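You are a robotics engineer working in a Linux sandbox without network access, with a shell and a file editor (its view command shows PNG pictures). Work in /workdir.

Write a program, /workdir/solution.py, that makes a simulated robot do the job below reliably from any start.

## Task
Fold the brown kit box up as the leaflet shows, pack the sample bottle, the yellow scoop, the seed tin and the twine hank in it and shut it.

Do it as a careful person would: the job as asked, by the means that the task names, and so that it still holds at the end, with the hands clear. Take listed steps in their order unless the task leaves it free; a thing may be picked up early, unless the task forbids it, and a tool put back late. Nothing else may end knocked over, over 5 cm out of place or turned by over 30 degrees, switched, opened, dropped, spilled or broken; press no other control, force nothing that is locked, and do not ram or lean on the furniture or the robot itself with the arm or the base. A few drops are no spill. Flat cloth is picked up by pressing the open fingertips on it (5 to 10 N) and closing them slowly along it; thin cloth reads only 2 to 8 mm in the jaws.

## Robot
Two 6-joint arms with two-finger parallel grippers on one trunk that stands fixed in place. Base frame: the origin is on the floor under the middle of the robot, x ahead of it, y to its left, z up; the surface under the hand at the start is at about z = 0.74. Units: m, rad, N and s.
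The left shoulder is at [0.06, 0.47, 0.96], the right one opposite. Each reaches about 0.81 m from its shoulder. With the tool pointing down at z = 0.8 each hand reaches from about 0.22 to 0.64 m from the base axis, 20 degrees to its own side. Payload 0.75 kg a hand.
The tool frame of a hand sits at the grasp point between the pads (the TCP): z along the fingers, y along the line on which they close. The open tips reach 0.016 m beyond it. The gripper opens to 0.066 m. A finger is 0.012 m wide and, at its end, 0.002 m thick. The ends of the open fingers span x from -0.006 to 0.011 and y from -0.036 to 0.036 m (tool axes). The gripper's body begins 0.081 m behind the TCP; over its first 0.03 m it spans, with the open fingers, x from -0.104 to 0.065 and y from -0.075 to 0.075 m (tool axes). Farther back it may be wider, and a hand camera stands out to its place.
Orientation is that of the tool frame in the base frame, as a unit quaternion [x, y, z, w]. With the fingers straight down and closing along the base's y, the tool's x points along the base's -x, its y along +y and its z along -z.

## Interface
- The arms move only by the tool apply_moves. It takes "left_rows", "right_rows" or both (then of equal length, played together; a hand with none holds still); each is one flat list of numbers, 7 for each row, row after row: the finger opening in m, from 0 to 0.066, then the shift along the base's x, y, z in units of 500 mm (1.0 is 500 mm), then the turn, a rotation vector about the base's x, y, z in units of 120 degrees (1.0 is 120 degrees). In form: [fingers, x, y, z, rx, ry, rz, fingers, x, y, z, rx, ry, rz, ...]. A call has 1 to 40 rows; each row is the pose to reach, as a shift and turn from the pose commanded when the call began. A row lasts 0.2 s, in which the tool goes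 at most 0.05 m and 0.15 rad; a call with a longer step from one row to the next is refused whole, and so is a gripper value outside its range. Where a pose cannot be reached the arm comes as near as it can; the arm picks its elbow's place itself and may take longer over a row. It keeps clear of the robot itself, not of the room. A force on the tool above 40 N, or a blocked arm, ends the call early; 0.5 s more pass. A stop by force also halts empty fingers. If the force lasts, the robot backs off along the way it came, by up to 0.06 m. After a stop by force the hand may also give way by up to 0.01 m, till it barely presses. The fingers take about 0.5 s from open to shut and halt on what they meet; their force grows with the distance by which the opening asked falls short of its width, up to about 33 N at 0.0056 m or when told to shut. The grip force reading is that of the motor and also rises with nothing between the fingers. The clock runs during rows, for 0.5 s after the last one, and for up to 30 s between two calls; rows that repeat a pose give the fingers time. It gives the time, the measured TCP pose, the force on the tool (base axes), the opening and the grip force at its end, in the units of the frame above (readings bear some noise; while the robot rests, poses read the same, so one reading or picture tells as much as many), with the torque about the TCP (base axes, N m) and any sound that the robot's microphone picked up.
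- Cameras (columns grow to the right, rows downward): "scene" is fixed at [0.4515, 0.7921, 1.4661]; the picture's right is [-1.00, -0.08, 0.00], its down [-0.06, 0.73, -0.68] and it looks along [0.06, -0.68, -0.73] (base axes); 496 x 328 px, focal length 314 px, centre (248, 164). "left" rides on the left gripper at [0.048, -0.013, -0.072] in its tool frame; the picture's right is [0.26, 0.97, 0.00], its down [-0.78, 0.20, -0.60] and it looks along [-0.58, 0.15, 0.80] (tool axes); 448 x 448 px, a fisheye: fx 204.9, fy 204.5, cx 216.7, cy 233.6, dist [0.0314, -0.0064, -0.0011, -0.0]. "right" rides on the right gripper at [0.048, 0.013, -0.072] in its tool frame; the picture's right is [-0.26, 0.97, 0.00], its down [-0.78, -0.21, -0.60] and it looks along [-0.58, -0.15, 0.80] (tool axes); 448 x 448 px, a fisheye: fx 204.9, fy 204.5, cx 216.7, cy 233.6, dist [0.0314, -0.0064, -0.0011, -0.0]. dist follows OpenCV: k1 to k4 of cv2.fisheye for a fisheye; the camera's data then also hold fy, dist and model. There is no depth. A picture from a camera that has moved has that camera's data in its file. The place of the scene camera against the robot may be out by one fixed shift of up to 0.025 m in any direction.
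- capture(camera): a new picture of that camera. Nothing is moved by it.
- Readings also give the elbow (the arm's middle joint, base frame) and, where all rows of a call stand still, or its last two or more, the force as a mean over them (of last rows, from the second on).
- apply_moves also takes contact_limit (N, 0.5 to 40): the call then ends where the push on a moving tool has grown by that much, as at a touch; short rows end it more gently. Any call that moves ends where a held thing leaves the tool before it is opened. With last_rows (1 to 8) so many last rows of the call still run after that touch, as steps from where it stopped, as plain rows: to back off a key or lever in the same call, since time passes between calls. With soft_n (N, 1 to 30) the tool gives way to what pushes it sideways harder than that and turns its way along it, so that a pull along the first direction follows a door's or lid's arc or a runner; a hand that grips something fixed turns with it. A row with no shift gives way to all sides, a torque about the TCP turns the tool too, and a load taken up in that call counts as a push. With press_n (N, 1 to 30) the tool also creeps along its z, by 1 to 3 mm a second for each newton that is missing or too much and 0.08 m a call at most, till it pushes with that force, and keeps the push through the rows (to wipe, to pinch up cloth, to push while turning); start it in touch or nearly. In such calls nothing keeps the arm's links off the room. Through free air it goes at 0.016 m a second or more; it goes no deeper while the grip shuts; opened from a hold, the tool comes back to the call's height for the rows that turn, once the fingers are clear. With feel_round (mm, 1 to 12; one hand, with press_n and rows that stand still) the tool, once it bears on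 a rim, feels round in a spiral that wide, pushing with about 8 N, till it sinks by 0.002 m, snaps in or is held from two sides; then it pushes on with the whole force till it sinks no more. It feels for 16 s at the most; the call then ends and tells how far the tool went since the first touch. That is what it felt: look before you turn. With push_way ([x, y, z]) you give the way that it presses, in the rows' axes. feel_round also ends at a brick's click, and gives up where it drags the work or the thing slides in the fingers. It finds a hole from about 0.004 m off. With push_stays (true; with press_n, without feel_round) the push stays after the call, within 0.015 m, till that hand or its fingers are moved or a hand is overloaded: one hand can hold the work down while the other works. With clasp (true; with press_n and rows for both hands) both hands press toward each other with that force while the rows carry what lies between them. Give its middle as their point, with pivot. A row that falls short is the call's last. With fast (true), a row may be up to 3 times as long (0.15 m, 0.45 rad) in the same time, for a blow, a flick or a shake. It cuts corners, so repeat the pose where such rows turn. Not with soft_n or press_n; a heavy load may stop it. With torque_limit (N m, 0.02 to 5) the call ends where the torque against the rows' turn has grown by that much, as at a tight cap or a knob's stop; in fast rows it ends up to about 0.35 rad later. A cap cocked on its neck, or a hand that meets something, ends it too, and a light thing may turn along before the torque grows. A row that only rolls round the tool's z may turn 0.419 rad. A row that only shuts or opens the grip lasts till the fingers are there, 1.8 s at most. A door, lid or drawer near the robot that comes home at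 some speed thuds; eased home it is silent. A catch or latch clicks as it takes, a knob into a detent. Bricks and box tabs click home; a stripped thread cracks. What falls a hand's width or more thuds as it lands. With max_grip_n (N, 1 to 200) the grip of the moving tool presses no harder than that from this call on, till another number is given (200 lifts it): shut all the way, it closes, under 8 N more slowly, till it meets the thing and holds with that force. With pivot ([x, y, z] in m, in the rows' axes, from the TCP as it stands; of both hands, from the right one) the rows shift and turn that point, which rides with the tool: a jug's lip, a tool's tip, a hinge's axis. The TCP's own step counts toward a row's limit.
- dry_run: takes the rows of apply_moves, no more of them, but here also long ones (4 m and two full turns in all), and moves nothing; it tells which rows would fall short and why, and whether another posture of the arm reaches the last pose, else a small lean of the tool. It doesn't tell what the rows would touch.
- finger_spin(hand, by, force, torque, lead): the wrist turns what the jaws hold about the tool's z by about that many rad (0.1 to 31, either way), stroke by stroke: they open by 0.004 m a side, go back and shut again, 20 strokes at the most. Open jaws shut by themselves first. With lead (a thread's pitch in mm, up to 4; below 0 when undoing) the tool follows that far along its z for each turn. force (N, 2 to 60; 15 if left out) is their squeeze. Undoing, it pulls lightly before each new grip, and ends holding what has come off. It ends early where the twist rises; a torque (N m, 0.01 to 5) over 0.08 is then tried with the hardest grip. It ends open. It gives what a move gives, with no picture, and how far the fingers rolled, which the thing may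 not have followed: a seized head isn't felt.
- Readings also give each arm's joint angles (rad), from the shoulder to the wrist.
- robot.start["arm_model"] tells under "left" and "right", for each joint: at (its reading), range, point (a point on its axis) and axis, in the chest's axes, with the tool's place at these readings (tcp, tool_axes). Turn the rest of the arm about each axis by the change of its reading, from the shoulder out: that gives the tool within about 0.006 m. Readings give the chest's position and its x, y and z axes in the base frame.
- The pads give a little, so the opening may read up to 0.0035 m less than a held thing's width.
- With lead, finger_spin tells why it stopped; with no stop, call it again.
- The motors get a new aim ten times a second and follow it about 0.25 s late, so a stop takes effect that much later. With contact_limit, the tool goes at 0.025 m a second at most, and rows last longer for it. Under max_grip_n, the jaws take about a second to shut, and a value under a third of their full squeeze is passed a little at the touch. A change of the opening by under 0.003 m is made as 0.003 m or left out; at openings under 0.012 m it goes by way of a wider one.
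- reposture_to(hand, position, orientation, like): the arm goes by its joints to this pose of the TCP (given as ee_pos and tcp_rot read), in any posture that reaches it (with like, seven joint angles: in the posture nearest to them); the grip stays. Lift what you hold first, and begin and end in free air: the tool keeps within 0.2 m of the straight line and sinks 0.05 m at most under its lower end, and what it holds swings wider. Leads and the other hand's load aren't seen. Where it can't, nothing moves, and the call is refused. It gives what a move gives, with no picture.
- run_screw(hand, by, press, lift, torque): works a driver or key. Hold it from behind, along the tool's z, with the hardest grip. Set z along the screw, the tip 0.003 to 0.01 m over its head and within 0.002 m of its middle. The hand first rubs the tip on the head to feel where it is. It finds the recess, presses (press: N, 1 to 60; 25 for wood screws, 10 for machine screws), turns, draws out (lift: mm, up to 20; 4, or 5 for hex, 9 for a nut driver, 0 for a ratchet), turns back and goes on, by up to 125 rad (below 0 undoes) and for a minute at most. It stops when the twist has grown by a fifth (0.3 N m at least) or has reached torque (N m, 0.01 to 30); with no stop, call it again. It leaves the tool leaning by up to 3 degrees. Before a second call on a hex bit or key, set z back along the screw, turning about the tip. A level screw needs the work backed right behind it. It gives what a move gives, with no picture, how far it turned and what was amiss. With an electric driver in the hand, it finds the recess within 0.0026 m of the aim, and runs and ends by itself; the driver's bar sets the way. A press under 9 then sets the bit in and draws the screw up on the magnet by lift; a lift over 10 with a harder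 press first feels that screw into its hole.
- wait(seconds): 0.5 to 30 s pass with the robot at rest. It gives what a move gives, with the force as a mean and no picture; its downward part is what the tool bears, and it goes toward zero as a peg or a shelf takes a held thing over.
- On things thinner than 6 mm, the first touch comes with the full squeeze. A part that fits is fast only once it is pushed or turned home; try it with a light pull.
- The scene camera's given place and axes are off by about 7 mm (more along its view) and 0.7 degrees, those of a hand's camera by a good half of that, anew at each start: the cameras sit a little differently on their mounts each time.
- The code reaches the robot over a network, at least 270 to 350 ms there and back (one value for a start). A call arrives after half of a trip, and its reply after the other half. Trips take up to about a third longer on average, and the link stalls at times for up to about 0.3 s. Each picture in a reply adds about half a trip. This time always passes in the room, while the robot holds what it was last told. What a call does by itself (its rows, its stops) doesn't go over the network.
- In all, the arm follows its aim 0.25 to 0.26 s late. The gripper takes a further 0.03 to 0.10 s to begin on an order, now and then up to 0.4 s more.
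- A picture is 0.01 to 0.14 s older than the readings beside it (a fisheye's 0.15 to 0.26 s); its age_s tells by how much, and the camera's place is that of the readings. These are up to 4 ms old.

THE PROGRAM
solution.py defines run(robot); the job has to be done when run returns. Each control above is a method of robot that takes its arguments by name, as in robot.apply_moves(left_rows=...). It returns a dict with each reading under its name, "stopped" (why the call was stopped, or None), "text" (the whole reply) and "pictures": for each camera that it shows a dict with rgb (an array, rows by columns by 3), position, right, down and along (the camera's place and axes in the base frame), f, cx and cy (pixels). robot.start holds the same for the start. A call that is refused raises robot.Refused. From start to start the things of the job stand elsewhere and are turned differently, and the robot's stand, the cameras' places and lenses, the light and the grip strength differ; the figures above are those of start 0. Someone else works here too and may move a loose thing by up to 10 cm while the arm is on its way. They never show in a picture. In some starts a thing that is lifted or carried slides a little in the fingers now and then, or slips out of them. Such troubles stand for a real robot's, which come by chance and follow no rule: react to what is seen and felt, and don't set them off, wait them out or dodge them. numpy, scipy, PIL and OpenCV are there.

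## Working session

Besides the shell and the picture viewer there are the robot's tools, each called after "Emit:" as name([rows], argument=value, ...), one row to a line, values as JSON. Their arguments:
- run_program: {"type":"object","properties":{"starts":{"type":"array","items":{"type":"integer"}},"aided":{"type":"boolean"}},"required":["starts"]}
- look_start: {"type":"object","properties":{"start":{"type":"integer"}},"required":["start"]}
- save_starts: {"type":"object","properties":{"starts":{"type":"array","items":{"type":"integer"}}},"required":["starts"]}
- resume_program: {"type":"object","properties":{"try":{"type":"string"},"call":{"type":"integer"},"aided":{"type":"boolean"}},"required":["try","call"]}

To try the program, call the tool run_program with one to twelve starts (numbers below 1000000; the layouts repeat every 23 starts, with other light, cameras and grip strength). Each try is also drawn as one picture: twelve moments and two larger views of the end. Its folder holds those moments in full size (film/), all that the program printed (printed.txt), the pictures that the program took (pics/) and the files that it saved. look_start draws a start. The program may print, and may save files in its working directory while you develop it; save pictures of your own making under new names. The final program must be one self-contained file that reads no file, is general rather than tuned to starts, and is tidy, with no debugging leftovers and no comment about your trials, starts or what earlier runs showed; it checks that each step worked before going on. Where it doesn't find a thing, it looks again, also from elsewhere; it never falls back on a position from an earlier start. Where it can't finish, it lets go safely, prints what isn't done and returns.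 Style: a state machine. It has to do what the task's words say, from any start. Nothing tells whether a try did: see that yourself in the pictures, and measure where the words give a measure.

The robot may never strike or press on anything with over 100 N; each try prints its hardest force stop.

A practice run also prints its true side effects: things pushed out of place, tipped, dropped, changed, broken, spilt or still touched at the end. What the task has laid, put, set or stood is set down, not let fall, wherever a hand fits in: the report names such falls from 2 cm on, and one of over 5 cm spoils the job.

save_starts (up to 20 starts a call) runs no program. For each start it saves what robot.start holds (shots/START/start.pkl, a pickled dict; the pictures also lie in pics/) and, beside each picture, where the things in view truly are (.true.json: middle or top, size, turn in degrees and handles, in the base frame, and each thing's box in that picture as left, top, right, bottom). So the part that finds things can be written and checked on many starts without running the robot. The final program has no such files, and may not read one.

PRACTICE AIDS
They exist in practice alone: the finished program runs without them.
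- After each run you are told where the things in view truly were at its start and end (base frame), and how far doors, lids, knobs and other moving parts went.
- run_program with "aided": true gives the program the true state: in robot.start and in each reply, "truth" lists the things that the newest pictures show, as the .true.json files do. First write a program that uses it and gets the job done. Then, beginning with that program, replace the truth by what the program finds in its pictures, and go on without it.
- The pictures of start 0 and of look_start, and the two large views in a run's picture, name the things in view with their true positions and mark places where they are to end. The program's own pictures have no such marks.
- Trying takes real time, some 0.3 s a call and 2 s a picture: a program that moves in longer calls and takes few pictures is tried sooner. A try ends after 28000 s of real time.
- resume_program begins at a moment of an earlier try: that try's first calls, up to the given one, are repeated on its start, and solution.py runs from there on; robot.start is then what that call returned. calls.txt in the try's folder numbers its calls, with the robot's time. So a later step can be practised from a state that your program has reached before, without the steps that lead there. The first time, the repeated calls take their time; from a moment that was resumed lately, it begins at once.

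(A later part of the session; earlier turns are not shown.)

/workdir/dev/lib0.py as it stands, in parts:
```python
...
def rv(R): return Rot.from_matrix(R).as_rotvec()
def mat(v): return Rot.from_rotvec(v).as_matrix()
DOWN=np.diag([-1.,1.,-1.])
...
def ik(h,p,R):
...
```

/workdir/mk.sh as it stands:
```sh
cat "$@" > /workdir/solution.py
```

View /workdir/runs/007_start6/film.png

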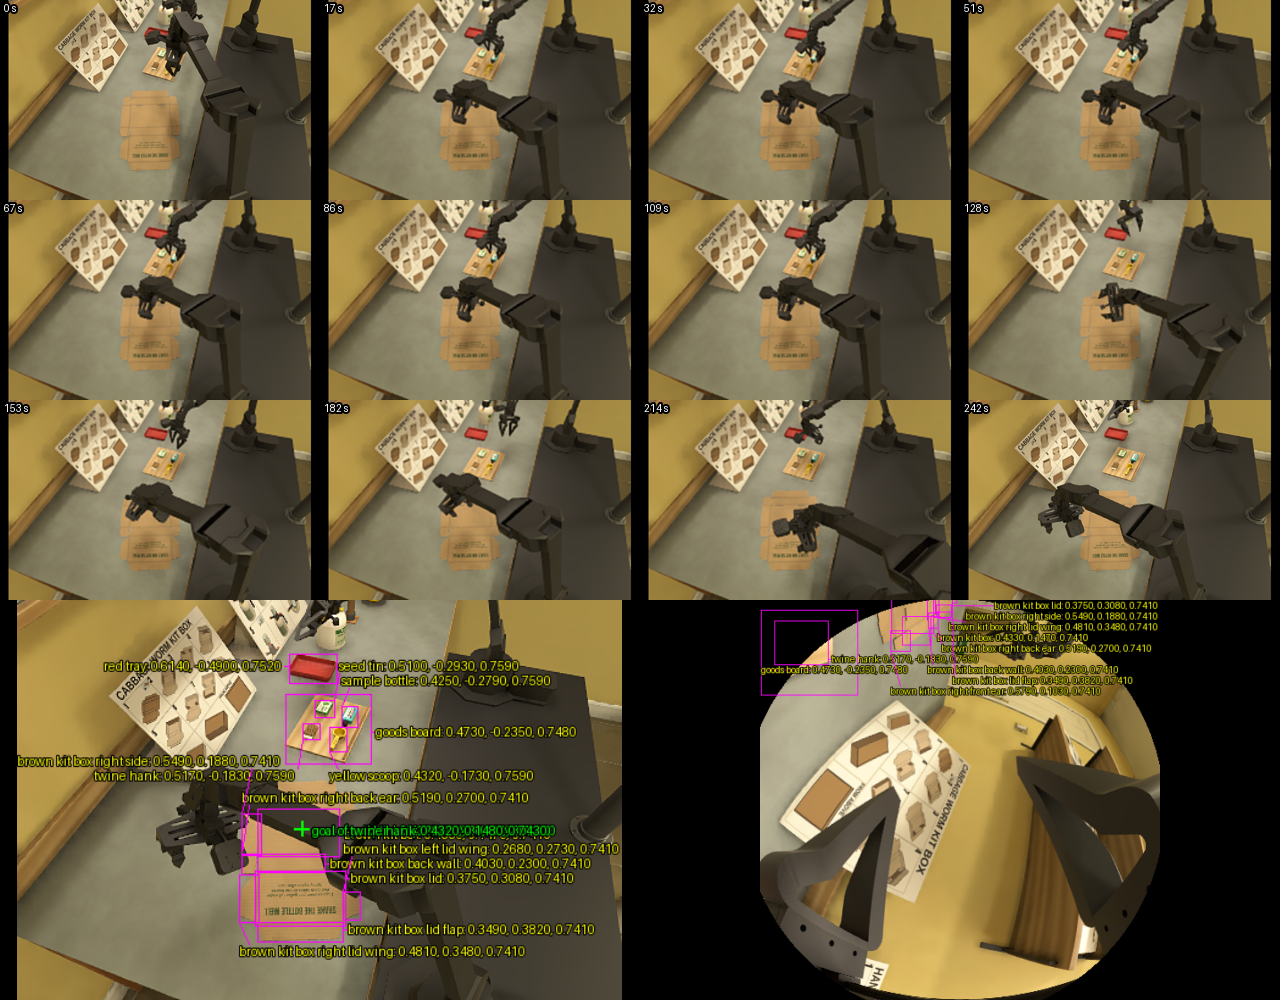

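```bash
cd /workdir
cat > t.py <<'E'
exec(open('dev/lib0.py').read())
from scipy.optimize import least_squares
np.set_printoptions(precision=1,suppress=True,linewidth=200)
L=pickle.load(open('runs/006_start6/log.pkl','rb'))[:20]
h='left'
def errs(x,L,h):
    E=[]
    for l in L:
        p,R=l['cmd'][h];q=ik(h,p+x[:3]/1000,R@mat(x[3:]/1000));m=np.array(l['last'][h+'_joint angles'])[[0,1,3,4,5,6]]
        E.append((m-q)*1000)
    return np.array(E)
r=least_squares(lambda x:(errs(x,L,h)/[4,22,10,5,5,5]).ravel(),np.zeros(6));print(r.x)
for e,l in zip(errs(r.x,L,h),L): print(e,np.array(l['last']['left_mean force']))
d=pickle.load(open('shots/6/start.pkl','rb'));print(d['left_ee_pos'],d['left_tcp_rot'],np.degrees(rv(DOWN.T@Rot.from_quat(d['left_tcp_rot']).as_matrix()))*17.45)
for s in (6,1):
  D=pickle.load(open(f'runs/007_start{s}/log.pkl','rb'))
  print(s,[ (i,l['last']['stopped'][:30]) for i,l in enumerate(D) if l['last']['stopped']])
  i=[i for i,l in enumerate(D) if l['last']['stopped']][0]
  for l in D[i-1:i+1]: print(ik('right',*l['cmd']['right']).round(2).tolist(),l['last']['right_joint angles'],l['last']['right_ee_pos'])
E
python3 t.py
```

```text
[ -0.9   0.6  10.2  19.4 -12.5   1.2]
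[ 8.5  0.6 10.3 -0.5 -3.4  2.3] [ 1.8 -2.   5.1]
[ 4.  41.2 -7.9 11.4 13.1 -3.2] [ 10.6 -10.1  -3.2]
[ -3.    2.6  22.6   2.  -10.   -2.1] [-10.7  14.8   1.8]
[ 1.3  7.  13.7  3.8 -4.2  1. ] [-18.   16.    2.4]
[-2.7 49.7 -7.9  5.8  2.8 -5. ] [  8.9 -15.8  -7.6]
[ -0.7  41.4   6.9  -6.2 -10.    8.7] [  5.5 -10.7  -6.8]
[ 3.2  1.2 12.4  0.8 -1.2  4.5] [-10.9   6.5   2.8]
[-3.2 37.5 -0.6  3.5 -0.8 -0.5] [10.7 -5.3 -6.4]
[ 0.1 24.  -0.8  3.2 -3.6  0.7] [ 7.6 -6.5 -7.6]
[ 4.2  1.  13.   2.4 -3.1 -1.2] [-10.4   4.2   1.1]
[-2.6  7.   7.6  1.4 -4.1 -4.4] [-10.9   9.4   2.2]
[-4.2 42.4  1.   1.4  1.4  0.9] [  9.8 -11.8  -6.9]
[ 1.6  2.1 15.3 -7.2 -6.5  0.5] [-16.5   9.6   2.6]
[ -3.4  53.2 -11.5   3.4   8.6   4.1] [ 14.3 -12.   -5.8]
[ 0.4 51.  -8.4  3.4  5.9 -6.4] [ 13.7 -12.7  -5.7]
[-2.5 47.9 -4.8 -0.3  4.4 -4.3] [ 8.2 -6.6 -5.6]
[-1.   9.4  4.1  2.2 -3.2  0.6] [-15.9  16.7   2.2]
[ 2.2 42.7 -3.  -6.5  2.2  9.2] [11.1 -7.9 -7.6]
[ 2.2  7.8  6.8 -1.5 -2.2  1.8] [-16.1   9.2   2.9]
[-4.5 49.9 -6.8  6.7 10.4 -7.3] [ 13.8 -10.9  -5.8]
[0.3446, 0.0827, 1.0403] [0.001, 1.0, 0.006, -0.005] [-12.  10.   2.]
6 [(111, 'stopped in row 4 (right hand):')]
[0.69, 0.2, 2.07, -0.28, 0.57, -1.33] [0.642, 0.389, 0.0, 2.021, 0.208, 0.801, -0.265] [0.3285, -0.2318, 0.7944]
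[0.68, 0.46, 2.07, 0.26, 0.8, -0.21] [0.682, 0.464, 0.0, 2.068, 0.258, 0.799, -0.209] [0.2899, -0.2359, 0.7621]
1 [(111, 'stopped in row 4 (right hand):')]
[0.69, 0.2, 2.07, -0.28, 0.57, -1.33] [0.642, 0.37, 0.0, 2.025, 0.213, 0.82, -0.267] [0.3264, -0.2319, 0.8014]
[0.68, 0.46, 2.08, 0.27, 0.82, -0.21] [0.682, 0.459, 0.0, 2.077, 0.272, 0.824, -0.211] [0.282, -0.2389, 0.7638]
```

```bash
cd /workdir
cat > dev/lib1.py <<'E'
import math, pickle
import numpy as np
import cv2
from scipy.spatial.transform import Rotation as Rot
from scipy.optimize import least_squares
from scipy.ndimage import map_coordinates,gaussian_filter
np.set_printoptions(precision=4,suppress=True,linewidth=200)
rad=math.radians
def Rx(a): c,s=math.cos(a),math.sin(a);return np.array([[1,0,0],[0,c,-s],[0,s,c]])
def Ry(a): c,s=math.cos(a),math.sin(a);return np.array([[c,0,s],[0,1,0],[-s,0,c]])
def Rz(a): c,s=math.cos(a),math.sin(a);return np.array([[c,-s,0],[s,c,0],[0,0,1]])
def rv(R): return Rot.from_matrix(R).as_rotvec()
def mat(v): return Rot.from_rotvec(v).as_matrix()
DOWN=np.diag([-1.,1.,-1.])
SH={'left':np.array([0.06,0.47,0.96]),'right':np.array([0.06,-0.47,0.96])}
SG={'left':-1,'right':1}
LO=np.array([-3.054,-1.815,0.035,-3.054,-1.832,-3.054]);HI=np.array([3.054,1.2217,3.106,3.054,2.199,3.054])
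def fk(h,q):
    s=SG[h];R1=Rz(s*q[0]);R2=R1@Ry(q[1]);R3=R2@Ry(q[2]);R=R3@Rz(s*q[3])@Ry(q[4])@Rz(s*q[5])
    e=SH[h]+R2@[0.0596,0,0.3];w=e+R3@[0,0,0.3]
    return w+R@[0,0,0.1997],R
def ik(h,p,R,near=None):
    s=SG[h];w=np.asarray(p)-0.1997*R[:,2]-SH[h]
    a1=math.atan2(w[1],w[0]);r=math.hypot(w[0],w[1]);D=math.hypot(r,w[2]);L1=0.30586
    c=(L1*L1+D*D-0.09)/(2*L1*D)
    if abs(c)>1: return None
    u=math.atan2(r,w[2])-math.acos(c);psi=math.atan2(r-L1*math.sin(u),w[2]-L1*math.cos(u))
    M=(Rz(a1)@Ry(psi)).T@R
    q5=math.acos(max(-1,min(1,M[2,2])));a4=math.atan2(M[1,2],M[0,2]);a6=math.atan2(M[2,1],-M[2,0])
    q=np.array([s*a1,u-0.1961,psi-u+0.1961,s*a4,q5,s*a6])
    if near is not None:
        best=None
        for c in (q,q*[1,1,1,1,-1,1]+[0,0,0,math.pi,0,math.pi]):
            c=near+(c-near+math.pi)%(2*math.pi)-math.pi
            if best is None or abs(c-near).sum()<abs(best-near).sum(): best=c
        q=best
    return q
LOGF=open('out.txt','w') if __name__!='__main__' else None
def log(*a):
    print(*a,file=LOGF,flush=True)
class Arm:
    def __init__(s,h):
        s.h=h;s.mid=np.array([0,0.025,0.003,0,0,0.]);s.d=np.array([0.0035,0.020,0.008,0.003,0.004,0.003]);s.s=np.zeros(6)
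        s.dp=np.zeros(3);s.D=np.eye(3);s.g=0.066
class Bot:
    def __init__(s,robot,state=None):
        s.r=robot;s.last=robot.start;s.log=[];s.calls=[];s.T={};s.A={h:Arm(h) for h in SH}
        for h,a in s.A.items():
            a.cmd=s.meas(h);a.q=s.qm(h);a.pose=s.meas(h);a.g=s.last[h+'_gripper_width']
        s.upd(robot.start)
    def upd(s,r):
        for t in r.get('truth',[]) or []: s.T[t['name'].replace('brown kit box ','')]=t
    def qm(s,h):
        q=np.array(s.last[h+'_joint angles'])[[0,1,3,4,5,6]]
        return ik(h,s.last[h+'_ee_pos'],fk(h,q)[1],q)
    def meas(s,h):
        return np.array(s.last[h+'_ee_pos']),fk(h,np.array(s.last[h+'_joint angles'])[[0,1,3,4,5,6]])[1]
    def true(s,h):
        a=s.A[h];p,R=s.meas(h);return p+a.dp,a.D@R
    def repost(s,h,p,R):
        a=s.A[h];q=ik(h,p-a.dp,a.D.T@R);c=fk(h,q-a.mid)
        s.last=s.r.reposture_to(hand=h,position=[float(x) for x in c[0]],orientation=[float(x) for x in Rot.from_matrix(c[1]).as_quat()],like=[float(x) for x in np.insert(q,2,0)])
        a.cmd=c;a.q=q;a.pose=(np.array(p,float),R);a.s[:]=0
    def expand(s,h,wps,v,w):
        a=s.A[h];p,R=a.pose;g=a.g;out=[]
        for wp in wps:
            p1=p if wp[0] is None else np.asarray(wp[0],float);R1=R if wp[1] is None else wp[1];g1=g if len(wp)<3 or wp[2] is None else wp[2]
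            d=rv(R1@R.T);n=max(1,math.ceil(np.linalg.norm(p1-p)/v-1e-6),math.ceil(np.linalg.norm(d)/w-1e-6),wp[3] if len(wp)>3 else 1)
            for i in range(1,n+1): out.append((p+(p1-p)*i/n,mat(d*i/n)@R,g+(g1-g)*i/n))
            p,R,g=p1,R1,g1
        return out
    def move(s,v=0.024,w=0.11,opts={},adapt=False,**hs):
        seq={h:s.expand(h,x,v,w) for h,x in hs.items()};n=max(len(x) for x in seq.values());aims={}
        for h,x in seq.items():
            x+=[x[-1]]*(n-len(x));a=s.A[h];aims[h]=[]
            for p,R,g in x:
                q=ik(h,p-a.dp,a.D.T@R,a.q)
                if q is None or (q-a.mid>HI).any() or (q-a.mid<LO).any(): raise RuntimeError(f'unreachable {h} {p} {q}')
                a.s=np.clip(a.s+(q-a.q)/0.001,-1,1);a.q=q
                aims[h].append(fk(h,q-a.mid+a.d*a.s)+(g,))
            a.pose=x[-1][:2];a.g=x[-1][2]
        i=0;rows={h:[] for h in seq};prev={h:s.A[h].cmd for h in seq}
        for k in range(n):
            m=max(max(np.linalg.norm(aims[h][k][0]-prev[h][0])/0.048,np.linalg.norm(rv(aims[h][k][1]@prev[h][1].T))/0.145) for h in seq);m=max(1,math.ceil(m))
            for h in seq:
                p,R,g=aims[h][k];p0,R0=prev[h][:2];d=rv(R@R0.T)
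                rows[h]+=[(p0+(p-p0)*j/m,mat(d*j/m)@R0,g) for j in range(1,m+1)];prev[h]=aims[h][k]
        n=len(next(iter(rows.values())))
        while i<n:
            k=min(n,i+40)
            for h,x in rows.items():
                for j in range(i,k):
                    if np.linalg.norm(rv(x[j][1]@s.A[h].cmd[1].T))>2.6: k=j;break
            arg={}
            for h,x in rows.items():
                p0,R0=s.A[h].cmd;r=[]
                for p,R,g in x[i:k]: r+=[min(0.066,max(0.,float(g)))]+list(map(float,(p-p0)/0.5))+list(map(float,rv(R@R0.T)/rad(120)))
                arg[h+'_rows']=r
            s.last=s.r.apply_moves(**arg,**opts)
            for h,x in rows.items(): s.A[h].cmd=x[k-1][:2]
            for l in s.last['text'].split('\n'):
                if not l.startswith(('clock','left_','right_','chest','left joints','right joints','stops so')): log('  !',l[:200])
            if s.last['stopped']:
                log('STOP',s.last['stopped'])
                for h in seq: a=s.A[h];a.cmd=s.meas(h);a.pose=s.true(h);a.q=s.qm(h);a.s[:]=0
                return False
            i=k
        for h in seq:
            a=s.A[h];e=s.qm(h)-a.q
            s.calls.append(dict(h=h,q=a.q.copy(),e=e,s=a.s.copy(),aim=a.q-a.mid+a.d*a.s,adapt=adapt,F=s.last.get(h+'_mean force')))
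            if adapt: a.mid+=0.7*e
        return True
    def goto(s,h,p,R,g=None,tol=0.0012,**k):
        s.move(adapt=True,**{h:[(p,R,g),(None,None,None,2)]},**k)
        for i in range(2):
            if np.linalg.norm(s.true(h)[0]-s.A[h].pose[0])<tol: break
            e=s.qm(h)-s.A[h].q;s.A[h].s=np.where(abs(e)>0.002,-np.sign(e),s.A[h].s)
            s.move(adapt=True,**{h:[(None,None,None,2)]})
    def cap(s,c,tag=''):
        r=s.r.capture(camera=c);s.upd(r);pic=r['pictures'][c]
        s.log.append(dict(cam=c,tag=tag,pic=pic,truth=r.get('truth'),last={k:v for k,v in s.last.items() if k not in('pictures','truth','text')}))
        return pic
    def save(s): pickle.dump(s.log,open('log.pkl','wb'));pickle.dump(s.calls,open('calls.pkl','wb'))
    def st(s,h,tag=''):
        p,R=s.true(h);c,C=s.A[h].pose
        log(tag,h[0],'z',p[2].round(4),'err',((p-c)*1000).round(1),np.degrees(rv(R@C.T)).round(1),'F',np.array(s.last.get(h+'_mean force',s.last[h+'_contact_force'])).round(0),'g',s.last[h+'_gripper_width'],s.last[h+'_grasp_force'])
    def angles(s):
        b=s.T['brown kit box']
        log('   box',b['centre'],b['yaw'],b['tilt'],{''.join(x[0] for x in n.split()):t['now'] for n,t in s.T.items() if 'now' in t and abs(t['now'])>0.5})
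    def frame(s):
        b=s.T['brown kit box'];return np.array([b['centre'][0],b['centre'][1],0.74]),Rz(rad(b['yaw']))
def project(pic,P,pose=None):
    C=np.array([pic['right'],pic['down'],pic['along']]);o=pic['position']
    if pose is not None: o,C=pose[0],pose[1].T
    X=(np.asarray(P)-o)@C.T
    if 'dist' in pic:
        r=np.hypot(X[...,0],X[...,1]);th=np.arctan2(r,X[...,2]);k=pic['dist'];t2=th*th
        s=th*(1+t2*(k[0]+t2*(k[1]+t2*(k[2]+t2*k[3]))))/np.maximum(r,1e-9)
        return np.stack([pic['f']*X[...,0]*s+pic['cx'],pic['fy']*X[...,1]*s+pic['cy']],-1)
    return np.stack([pic['f']*X[...,0]/X[...,2]+pic['cx'],pic['f']*X[...,1]/X[...,2]+pic['cy']],-1)
def flatfit(pic,c,Rb):
    half=[(0,-156),(39,-156),(42,-158.5),(70,-158.5),(73,-156),(96.5,-156),(98.5,-117),None,(104.5,-117),(133,-117),(143,-98),(143,-63.3),None,(145,-63.3),(145,63.3),None,(143,63.3),(143,95),(133,112),(104.5,112),None,(103,116),(115,128),(130,155),(130,214),(96.6,226.5),None,(90,232.5),(79.5,267.5),(0,267.5),None,(37.3,-57),(74,-57),(74,-61.7),(37.3,-61.7),(37.3,-57)]
    P=[];N=[]
    for a,b in zip(half,half[1:]):
        if not(a and b): continue
        a=np.array(a,float);b=np.array(b,float);l=np.linalg.norm(b-a);d=(b-a)/l;n=np.array([d[1],-d[0]])
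        for t in np.arange(2.5,l-2,4):
            for s in (1,-1): P.append(np.r_[(a+d*t)*[s,1],3]/1000);N.append(np.r_[n*[s,1],0])
    P=np.array(P)@Rb.T+c;N=np.array(N)@Rb.T
    im=pic['rgb'].astype(float);I=im.sum(2);ch=gaussian_filter((im[...,0]-im[...,2])/255,0.6)
    big=cv2.dilate(cv2.morphologyEx((I<=200).astype(np.uint8),cv2.MORPH_OPEN,np.ones((7,7))),np.ones((7,7)))
    o0=pic['position'];C0=np.array([pic['right'],pic['down'],pic['along']]).T
    pose=lambda x:(o0+x[:3],mat(x[3:])@C0)
    x=np.zeros(6)
    for rng in (20,14,8,5,3,3):
        u=project(pic,P,pose(x));n=project(pic,P+N*0.0005,pose(x))-u
        t=project(pic,P+np.cross(N,[0,0,1])*0.0005,pose(x))-u;m=np.c_[t[:,1],-t[:,0]];m/=np.linalg.norm(m,axis=1)[:,None];n=m*np.sign((m*n).sum(1))[:,None]
        s=np.arange(-rng,rng+.01,0.5);q=u[:,None]+n[:,None]*s[None,:,None]
        v=map_coordinates(ch,[q[...,1],q[...,0]],order=1);bad=map_coordinates(big,[q[...,1],q[...,0]],order=0,cval=1).max(1)
        g=-np.gradient(v,axis=1);k=g[:,1:-1].argmax(1)+1;i=np.arange(len(k));gm=g[i,k]
        dd=0.5*(g[i,k-1]-g[i,k+1])/np.minimum(g[i,k-1]-2*gm+g[i,k+1],-1e-9)
        ok=(bad==0)&(gm>0.015);tg=u+n*(s[k]+0.5*np.clip(dd,-1,1))[:,None]
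        f=lambda x:np.r_[((project(pic,P[ok],pose(x))-tg[ok])*n[ok]).sum(1),x[:3]/0.02,x[3:]/0.1]
        r=least_squares(f,x,loss='cauchy',f_scale=max(rng/6,0.7));x=r.x
    return pose(x),ok.sum(),np.median(abs(r.fun))
def calib(B,h):
    pic=B.cap(h);c,Rb=B.frame();(o,C),n,e=flatfit(pic,c,Rb);a=B.A[h];p,R=B.meas(h)
    D=C@np.array([pic['right'],pic['down'],pic['along']]);U,_,V=np.linalg.svd(D);D=U@V
    a.D=D;a.dp=o+D@(p-pic['position'])-p;a.pose=B.true(h);a.q=B.qm(h)
    log('calib',h,n,round(e,2),(a.dp*1000).round(1),np.degrees(rv(D)).round(1))
E
cat > dev/e3.py <<'E'
def run(robot):
    B=Bot(robot);c,Rb=B.frame();h='left'
    B.repost('right',np.array([0.35,-0.25,0.95]),DOWN);B.repost(h,np.array([0.38,0.15,0.95]),DOWN)
    # look at the left gripper with the right camera
    Rr=Rz(rad(90))@Ry(rad(-45))@DOWN
    B.goto('right',[0.36,-0.12,0.95],Rr)
    for yaw,g in ((0,0.066),(-45,0.066),(-90,0.066),(-90,0.0),(-135,0),(-180,0)):
        B.goto(h,[0.36,0.03,0.88],Rz(rad(yaw))@DOWN,g);B.st(h,yaw);B.cap('right')
    B.goto('right',[0.35,-0.2,0.95],DOWN)
    B.goto(h,c+[0,0,0.1],Rb@Rz(rad(-90))@DOWN,0.066);calib(B,h)
    # pinch fold of the -x side wall
    R0=Rb@Rz(rad(-90))@DOWN
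    def pose(xin,g,tilt,z):
        R=Rb@Ry(rad(tilt))@Rb.T@R0
        tip=c+Rb@np.array([xin,0,z])/1000
        return tip-R@np.array([0.002,g/2,0.016]),R,g
    B.goto(h,*pose(-88,0.066,-6,30));calib(B,h)
    B.goto(h,*pose(-88,0.066,-6,16));B.st(h)
    for z in (12,9,6,3,0): B.move(v=0.003,left=[pose(-88,0.066,-6,z),(None,None,None,2)]);B.st(h,z)
    B.cap(h)
    for g,t in ((0.060,-4),(0.057,-2),(0.054,0),(0.051,2),(0.048,5),(0.042,10),(0.033,15),(0.024,15),(0.018,15),(0.024,15),(0.04,15)):
        B.move(w=0.012,left=[pose(-88,g,t,-1)+(3,),(None,None,None,2)]);B.st(h,(g,t));B.cap(h);B.angles()
    B.move(left=[pose(-88,0.04,15,80)]);B.cap(h);B.angles()
    robot.wait(seconds=20);B.cap('scene');B.angles()
    B.save()
E
sh mk.sh dev/lib1.py dev/e3.py
```

```text
(no output)
```

Emit:
run_program(starts=[6], aided=true)

```text
start 6: the program ran to its end; ended at 123 s after 72 calls; force stops 0; side effects: none; picture: runs/008_start6/film.png
truly, at the start (base frame, m): brown kit box middle [0.433, 0.147, 0.741], turned 20.0 degrees; sample bottle middle [0.425, -0.279, 0.759], turned 86.0 degrees; brown kit box inside top [0.432, 0.148, 0.743], turned 20.0 degrees; yellow scoop middle [0.432, -0.173, 0.759], turned 86.0 degrees; seed tin middle [0.51, -0.293, 0.759], turned 86.0 degrees; twine hank middle [0.517, -0.183, 0.759], turned 86.0 degrees; goods board middle [0.473, -0.235, 0.748], turned 86.0 degrees; brown kit box left side middle [0.317, 0.105, 0.741], turned to 0.0 degrees (shut 90.0, open 0.0); brown kit box left front ear middle [0.347, 0.02, 0.741], turned to -0.0 degrees (shut 90.0, open 0.0); brown kit box front wall middle [0.462, 0.063, 0.741], turned to -0.0 degrees (shut 90.0, open 0.0); brown kit box left back ear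 middle [0.288, 0.188, 0.741], turned to 0.0 degrees (shut 90.0, open 0.0); brown kit box wall top middle [0.471, 0.04, 0.741], turned to -0.0 degrees (shut 90.0, open 0.0); brown kit box inner wall middle [0.479, 0.017, 0.741], turned to -0.0 degrees (shut 90.0, open 0.0); brown kit box back wall middle [0.403, 0.23, 0.741], turned to -0.0 degrees (shut 90.0, open 0.0); brown kit box left lid wing middle [0.268, 0.273, 0.741], turned to 0.0 degrees (shut 90.0, open 0.0); brown kit box lid middle [0.375, 0.308, 0.741], turned to -0.0 degrees (shut 90.0, open 0.0)
truly, at the end (base frame, m): brown kit box middle [0.441, 0.151, 0.742], turned 20.0 degrees; sample bottle middle [0.425, -0.279, 0.759], turned 86.0 degrees; brown kit box inside top [0.44, 0.152, 0.743], turned 20.0 degrees; yellow scoop middle [0.432, -0.173, 0.759], turned 86.0 degrees; seed tin middle [0.51, -0.293, 0.759], turned 86.0 degrees; twine hank middle [0.517, -0.183, 0.759], turned 86.0 degrees; brown kit box left side middle [0.325, 0.109, 0.742], turned to 0.0 degrees (shut 90.0, open 0.0); brown kit box left front ear middle [0.356, 0.024, 0.742], turned to 0.0 degrees (shut 90.0, open 0.0); brown kit box left back ear middle [0.296, 0.191, 0.742], turned to 0.0 degrees (shut 90.0, open 0.0); brown kit box front wall middle [0.471, 0.068, 0.742], turned to 0.0 degrees (shut 90.0, open 0.0); brown kit box back wall middle [0.411, 0.234, 0.741], turned to -0.0 degrees (shut 90.0, open 0.0); brown kit box wall top middle [0.48, 0.044, 0.742], turned to -0.0 degrees (shut 90.0, open 0.0); brown kit box inner wall middle [0.488, 0.021, 0.742], turned to -0.0 degrees (shut 90.0, open 0.0); brown kit box left lid wing middle [0.275, 0.276, 0.742], turned to 0.0 degrees (shut 90.0, open 0.0); brown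 kit box lid middle [0.383, 0.312, 0.742], turned to 0.0 degrees (shut 90.0, open 0.0); goods board middle [0.473, -0.235, 0.748], turned 86.0 degrees
truly, parts that move: brown kit box left side turns from 90 (shut) to 0 (open) degrees: 0 at the start, 0 to 0 on the way, 0 at the end; brown kit box left front ear turns from 90 (shut) to 0 (open) degrees: -0 at the start, -0 to -0 on the way, 0 at the end; brown kit box front wall turns from 90 (shut) to 0 (open) degrees: -0 at the start, -0 to -0 on the way, 0 at the end; brown kit box left back ear turns from 90 (shut) to 0 (open) degrees: 0 at the start, 0 to 0 on the way, 0 at the end; brown kit box wall top turns from 90 (shut) to 0 (open) degrees: -0 at the start, -0 to -0 on the way, -0 at the end; brown kit box inner wall turns from 90 (shut) to 0 (open) degrees: -0 at the start, -0 to -0 on the way, -0 at the end; brown kit box back wall turns from 90 (shut) to 0 (open) degrees: -0 at the start, -0 to -0 on the way, -0 at the end; brown kit box left lid wing turns from 90 (shut) to 0 (open) degrees: 0 at the start, 0 to 0 on the way, 0 at the end
```

```bash
cd /workdir; cat > sheet.py <<'E'
import sys,glob,pickle,cv2,numpy as np,os
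d=sys.argv[1] if os.path.isdir(sys.argv[1]) else sorted(glob.glob('runs/*'),key=os.path.getmtime)[-1]
L=pickle.load(open(d+'/log.pkl','rb'));sel=eval(sys.argv[2]) if len(sys.argv)>2 else range(len(L));W=int(sys.argv[3]) if len(sys.argv)>3 else 4;S=int(sys.argv[4]) if len(sys.argv)>4 else 400
ims=[]
for j in sel:
    if j>=len(L): break
    l=L[j];im=l['pic']['rgb'][...,::-1]
    im=im[::-1,::-1] if l['cam']!='scene' else im[:,84:412]
    im=cv2.resize(im,(S,S),interpolation=cv2.INTER_AREA if S<448 else cv2.INTER_CUBIC);cv2.putText(im,f"{j} {l['tag']}",(3,15),0,0.5,(0,255,0),1);ims.append(im)
while len(ims)%W: ims.append(ims[0]*0)
cv2.imwrite('v/a.png',np.vstack([np.hstack(ims[i:i+W]) for i in range(0,len(ims),W)]));print(d,len(L))
E
cat > last.sh <<'E'
d=$(ls -dt /workdir/runs/* | head -1); cat $d/out.txt
E
sh last.sh; python3 sheet.py - "range(6)" 3 560
```

```text
0 l z 0.8783 err [ 0.3  1.6 -1.7] [ 0.2  0.1 -0.2] F [ 12. -17.  -2.] g 0.0659 0.0
-45 l z 0.8803 err [-0.6  0.3  0.3] [ 0.3  0.2 -0.1] F [ 1. -3.  3.] g 0.0659 0.0
-90 l z 0.8826 err [ 1.1 -1.7  2.6] [-0.2 -0.6 -0.3] F [ 5. -6. -6.] g 0.0659 0.0
-90 l z 0.88 err [0.7 0.2 0. ] [0. 0. 0.] F [-0.  1. -6.] g 0.0 16.9
-135 l z 0.8818 err [ 0.  -1.3  1.8] [-0.2 -0.3 -0. ] F [-11.  16.  -1.] g 0.0 17.1
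-180 l z 0.8825 err [-0.2 -0.2  2.5] [ 0.2  0.1 -0. ] F [-1.  2. -8.] g 0.0 16.4
calib left 156 0.19 [-2.2 -2.4  1.1] [ 0.1 -1.9  1.2]
calib left 136 0.15 [-3.7 -4.3  1. ] [-0.7 -1.7  0.8]
 l z 0.7694 err [-0.5 -1.6  0.9] [-0.1  0.2  0.1] F [-1.  1. -7.] g 0.0659 0.1
12 l z 0.7645 err [ 1.4 -3.  -0. ] [-0.5 -0.5 -0. ] F [-4.  7.  4.] g 0.0659 0.0
9 l z 0.7619 err [ 1.  -2.3  0.4] [-0.3 -0.4 -0.1] F [-6.  8.  5.] g 0.0659 0.1
6 l z 0.7597 err [ 1.1 -2.5  1.2] [-0.4 -0.4 -0.1] F [-5.  7.  5.] g 0.0659 0.1
3 l z 0.7596 err [ 1.1 -2.5  4.1] [-0.4 -0.4 -0.1] F [-6.  9.  8.] g 0.0659 0.1
0 l z 0.7596 err [ 1.2 -2.6  7.1] [-0.4 -0.4 -0.3] F [-7. 11. 14.] g 0.0659 0.0
(0.06, -4) l z 0.7582 err [-3.5 -4.7  5.3] [-0.6 -0.2 -0.4] F [-13.  11.  10.] g 0.0607 1.8
   box [0.433, 0.147, 0.741] 20.0 0 {}
(0.057, -2) l z 0.7584 err [ 1.  -2.4  4.4] [-0.7 -0.4  0.1] F [-10.  11.   8.] g 0.0573 0.1
   box [0.436, 0.149, 0.741] 20.0 0 {}
(0.054, 0) l z 0.7593 err [ 0.6 -2.8  4.3] [-0.5 -0.6 -0.1] F [-10.   9.   7.] g 0.054 0.0
   box [0.436, 0.148, 0.741] 20.0 0 {}
(0.051, 2) l z 0.7603 err [ 0.4 -3.1  4.4] [-0.4 -0.7 -0.1] F [-10.  10.   7.] g 0.0506 0.1
   box [0.436, 0.148, 0.741] 20.0 0 {}
(0.048, 5) l z 0.7619 err [ 2.  -3.1  4.8] [-0.5 -0.5  0.2] F [-11.  10.   8.] g 0.047 0.1
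   box [0.437, 0.149, 0.741] 20.0 0 {}
(0.042, 10) l z 0.7638 err [ 1.1 -3.7  5.4] [-0.6 -0.4  0.1] F [-12.   8.   9.] g 0.0433 0.0
   box [0.438, 0.149, 0.741] 20.0 0 {}
(0.033, 15) l z 0.7646 err [ 1.4 -3.3  5.8] [-0.5 -0.3 -0. ] F [-12.   9.   9.] g 0.0319 0.0
   box [0.437, 0.149, 0.741] 20.0 0 {}
(0.024, 15) l z 0.7633 err [ 1.  -3.4  5.7] [-0.3 -0.4 -0.2] F [-13.  10.   9.] g 0.0229 0.0
   box [0.437, 0.149, 0.741] 20.0 0 {}
(0.018, 15) l z 0.7631 err [ 0.3 -2.7  6.3] [-0.4 -0.5 -0.4] F [-12.   8.  10.] g 0.0189 0.0
   box [0.437, 0.15, 0.741] 20.0 0 {}
(0.024, 15) l z 0.7635 err [ 1.6 -2.6  5.9] [-0.6 -0.5 -0. ] F [ 11. -10.  -2.] g 0.0239 0.0
   box [0.438, 0.15, 0.741] 20.0 0 {}
(0.04, 15) l z 0.7654 err [ 5.5 -2.2  5.7] [-0.6 -0.9  0.2] F [13. -9. -2.] g 0.0399 0.0
   box [0.442, 0.151, 0.741] 20.0 0 {}
   box [0.441, 0.151, 0.742] 20.0 0 {}
   box [0.441, 0.151, 0.742] 20.0 0 {}
runs/008_start6 22
```

View /workdir/v/a.png

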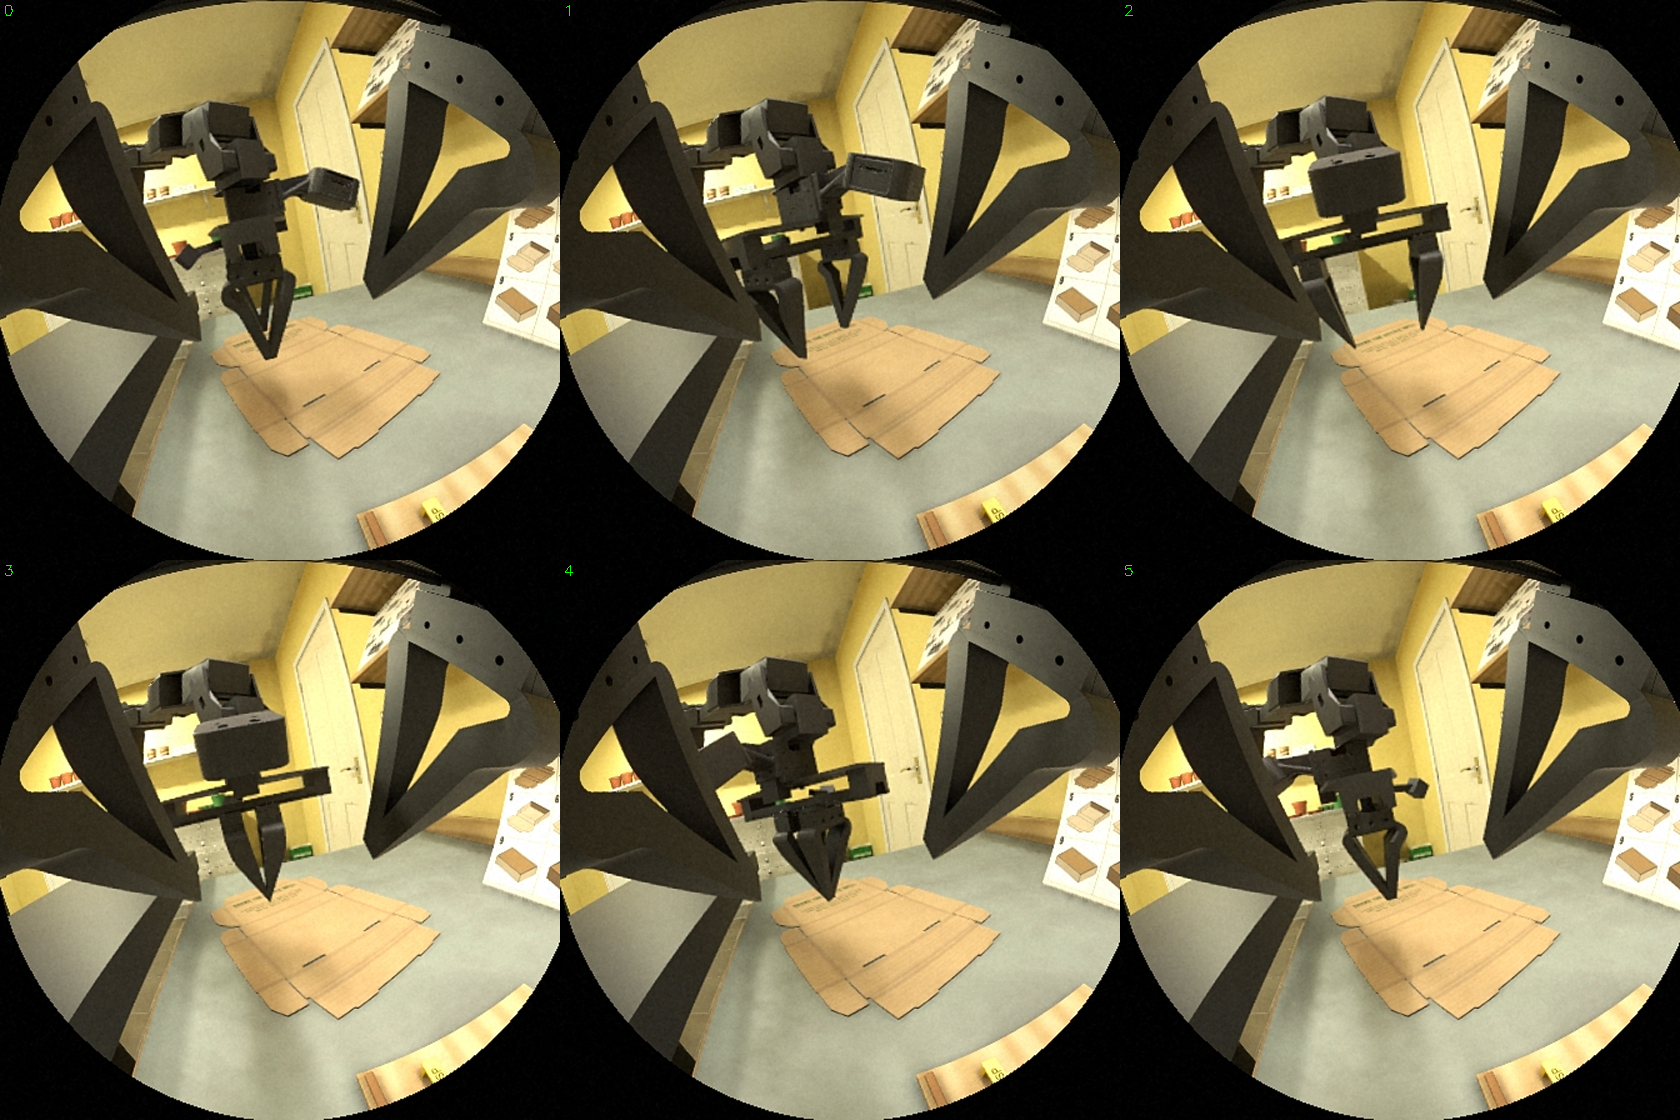

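```bash
cd /workdir; python3 - <<'E'
import pickle,cv2,numpy as np
L=pickle.load(open('runs/008_start6/log.pkl','rb'))
ims=[cv2.resize(L[j]['pic']['rgb'][::-1,::-1,::-1][170:330,140:340],None,fx=2.4,fy=2.4,interpolation=cv2.INTER_CUBIC) for j in (7,8,9,10,11,12)]
cv2.imwrite('v/a.png',np.vstack([np.hstack(ims[:3]),np.hstack(ims[3:])]))
E
```

```text
(no output)
```

View /workdir/v/a.png

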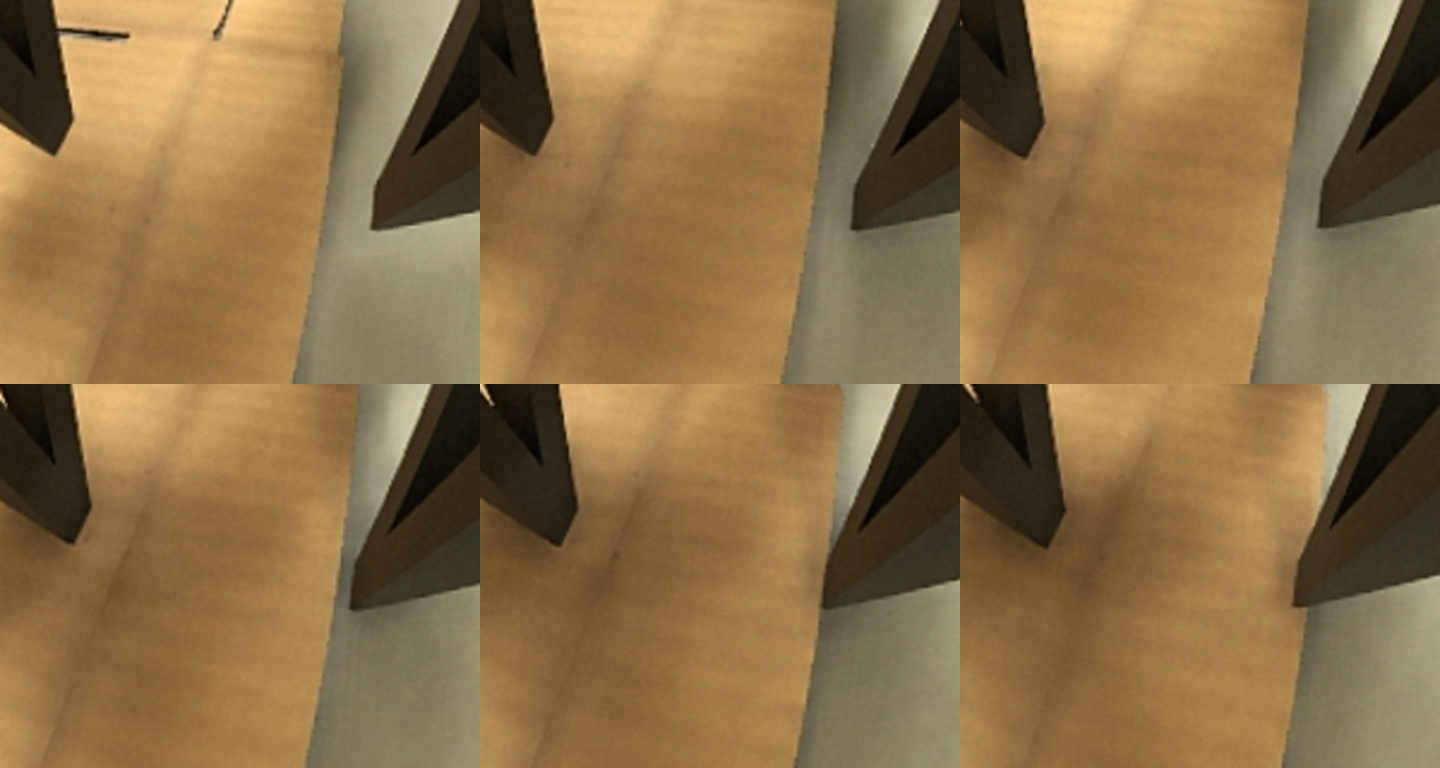

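```bash
cd /workdir; cat > dev/e3.py <<'E'
def run(robot):
    B=Bot(robot);c,Rb=B.frame();h='left'
    B.repost('right',np.array([0.35,-0.25,0.95]),DOWN);B.repost(h,np.array([0.38,0.15,0.95]),DOWN)
    for sg,t0,zp in ((-1,2.5,0),(1,1.5,-3)):
        c,Rb=B.frame()
        R0=Rb@Rz(rad(-90))@DOWN
        def pose(x,g,tilt,z,outer=False):
            R=Rb@Ry(rad(tilt*sg))@Rb.T@R0
            tip=c+Rb@np.array([sg*x,0,z])/1000
            return tip-R@np.array([0.002,(sg if outer else -sg)*g/2,0.016]),R,g
        B.goto(h,*pose(148,0.066,t0,80,1));calib(B,h)
        B.goto(h,*pose(148,0.066,t0,25,1));calib(B,h)
        B.goto(h,*pose(148,0.066,t0,10,1));B.st(h)
        B.move(v=0.003,left=[pose(148,0.066,t0,zp-3,1),(None,None,None,2)]);B.st(h)
        for g in (0.06,0.054):
            B.move(left=[pose(147,g,t0,zp-3,1)+(3,),(None,None,None,2)]);B.st(h,g);B.cap(h);B.angles()
        for g,t in ((0.051,-1),(0.048,-5),(0.045,-9),(0.039,-15),(0.030,-15),(0.021,-15),(0.012,-15),(0.04,-15)):
            B.move(w=0.02,left=[pose(93 if g!=0.04 else 83,g,t,zp)+(3,),(None,None,None,2)]);B.st(h,(g,t));B.cap(h);B.angles()
        B.move(left=[pose(83,0.04,-15,80)]);B.cap(h);B.angles()
    robot.wait(seconds=20);B.cap('scene');B.angles()
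    B.save()
E
sh mk.sh dev/lib1.py dev/e3.py
```

```text
(no output)
```

Emit:
run_program(starts=[6], aided=true)

```text
start 6: the program ran to its end; ended at 109 s after 68 calls; force stops 0; side effects: none; picture: runs/009_start6/film.png
truly, at the start (base frame, m): brown kit box middle [0.433, 0.147, 0.741], turned 20.0 degrees; sample bottle middle [0.425, -0.279, 0.759], turned 86.0 degrees; brown kit box inside top [0.432, 0.148, 0.743], turned 20.0 degrees; yellow scoop middle [0.432, -0.173, 0.759], turned 86.0 degrees; seed tin middle [0.51, -0.293, 0.759], turned 86.0 degrees; twine hank middle [0.517, -0.183, 0.759], turned 86.0 degrees; goods board middle [0.473, -0.235, 0.748], turned 86.0 degrees; brown kit box left side middle [0.317, 0.105, 0.741], turned to 0.0 degrees (shut 90.0, open 0.0); brown kit box left front ear middle [0.347, 0.02, 0.741], turned to -0.0 degrees (shut 90.0, open 0.0); brown kit box front wall middle [0.462, 0.063, 0.741], turned to -0.0 degrees (shut 90.0, open 0.0); brown kit box left back ear middle [0.288, 0.188, 0.741], turned to 0.0 degrees (shut 90.0, open 0.0); brown kit box wall top middle [0.471, 0.04, 0.741], turned to -0.0 degrees (shut 90.0, open 0.0); brown kit box inner wall middle [0.479, 0.017, 0.741], turned to -0.0 degrees (shut 90.0, open 0.0); brown kit box back wall middle [0.403, 0.23, 0.741], turned to -0.0 degrees (shut 90.0, open 0.0); brown kit box left lid wing middle [0.268, 0.273, 0.741], turned to 0.0 degrees (shut 90.0, open 0.0); brown kit box lid middle [0.375, 0.308, 0.741], turned to -0.0 degrees (shut 90.0, open 0.0)
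truly, at the end (base frame, m): brown kit box middle [0.44, 0.151, 0.742], turned 20.0 degrees; sample bottle middle [0.425, -0.279, 0.759], turned 86.0 degrees; brown kit box inside top [0.44, 0.152, 0.743], turned 20.0 degrees; yellow scoop middle [0.432, -0.173, 0.759], turned 86.0 degrees; seed tin middle [0.51, -0.293, 0.759], turned 86.0 degrees; twine hank middle [0.517, -0.183, 0.759], turned 86.0 degrees; brown kit box right side middle [0.557, 0.192, 0.742], turned to 0.4 degrees (shut 90.0, open 0.0); brown kit box right front ear middle [0.587, 0.107, 0.742], turned to 0.0 degrees (shut 90.0, open 0.0); brown kit box right back ear middle [0.527, 0.275, 0.742], turned to 0.0 degrees (shut 90.0, open 0.0); brown kit box front wall middle [0.47, 0.068, 0.742], turned to 0.0 degrees (shut 90.0, open 0.0); brown kit box back wall middle [0.411, 0.234, 0.742], turned to 0.0 degrees (shut 90.0, open 0.0); brown kit box wall top middle [0.478, 0.044, 0.742], turned to -0.0 degrees (shut 90.0, open 0.0); brown kit box inner wall middle [0.487, 0.021, 0.742], turned to -0.0 degrees (shut 90.0, open 0.0); brown kit box right lid wing middle [0.489, 0.353, 0.742], turned to 0.0 degrees (shut 90.0, open 0.0); brown kit box lid middle [0.383, 0.312, 0.742], turned to -0.0 degrees (shut 90.0, open 0.0); goods board middle [0.473, -0.235, 0.748], turned 86.0 degrees
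truly, parts that move: brown kit box left side turns from 90 (shut) to 0 (open) degrees: 0 at the start, 0 to 7.9 on the way, 0.1 at the end; brown kit box left front ear turns from 90 (shut) to 0 (open) degrees: -0 at the start, -0 to 0.1 on the way, 0.1 at the end; brown kit box front wall turns from 90 (shut) to 0 (open) degrees: -0 at the start, -0 to -0 on the way, 0 at the end; brown kit box left back ear turns from 90 (shut) to 0 (open) degrees: 0 at the start, 0 to 0.1 on the way, 0.1 at the end; brown kit box wall top turns from 90 (shut) to 0 (open) degrees: -0 at the start, -0 to -0 on the way, -0 at the end; brown kit box inner wall turns from 90 (shut) to 0 (open) degrees: -0 at the start, -0 to -0 on the way, -0 at the end; brown kit box back wall turns from 90 (shut) to 0 (open) degrees: -0 at the start, -0 to -0 on the way, 0 at the end; brown kit box left lid wing turns from 90 (shut) to 0 (open) degrees: 0 at the start, 0 to 0 on the way, 0 at the end
```

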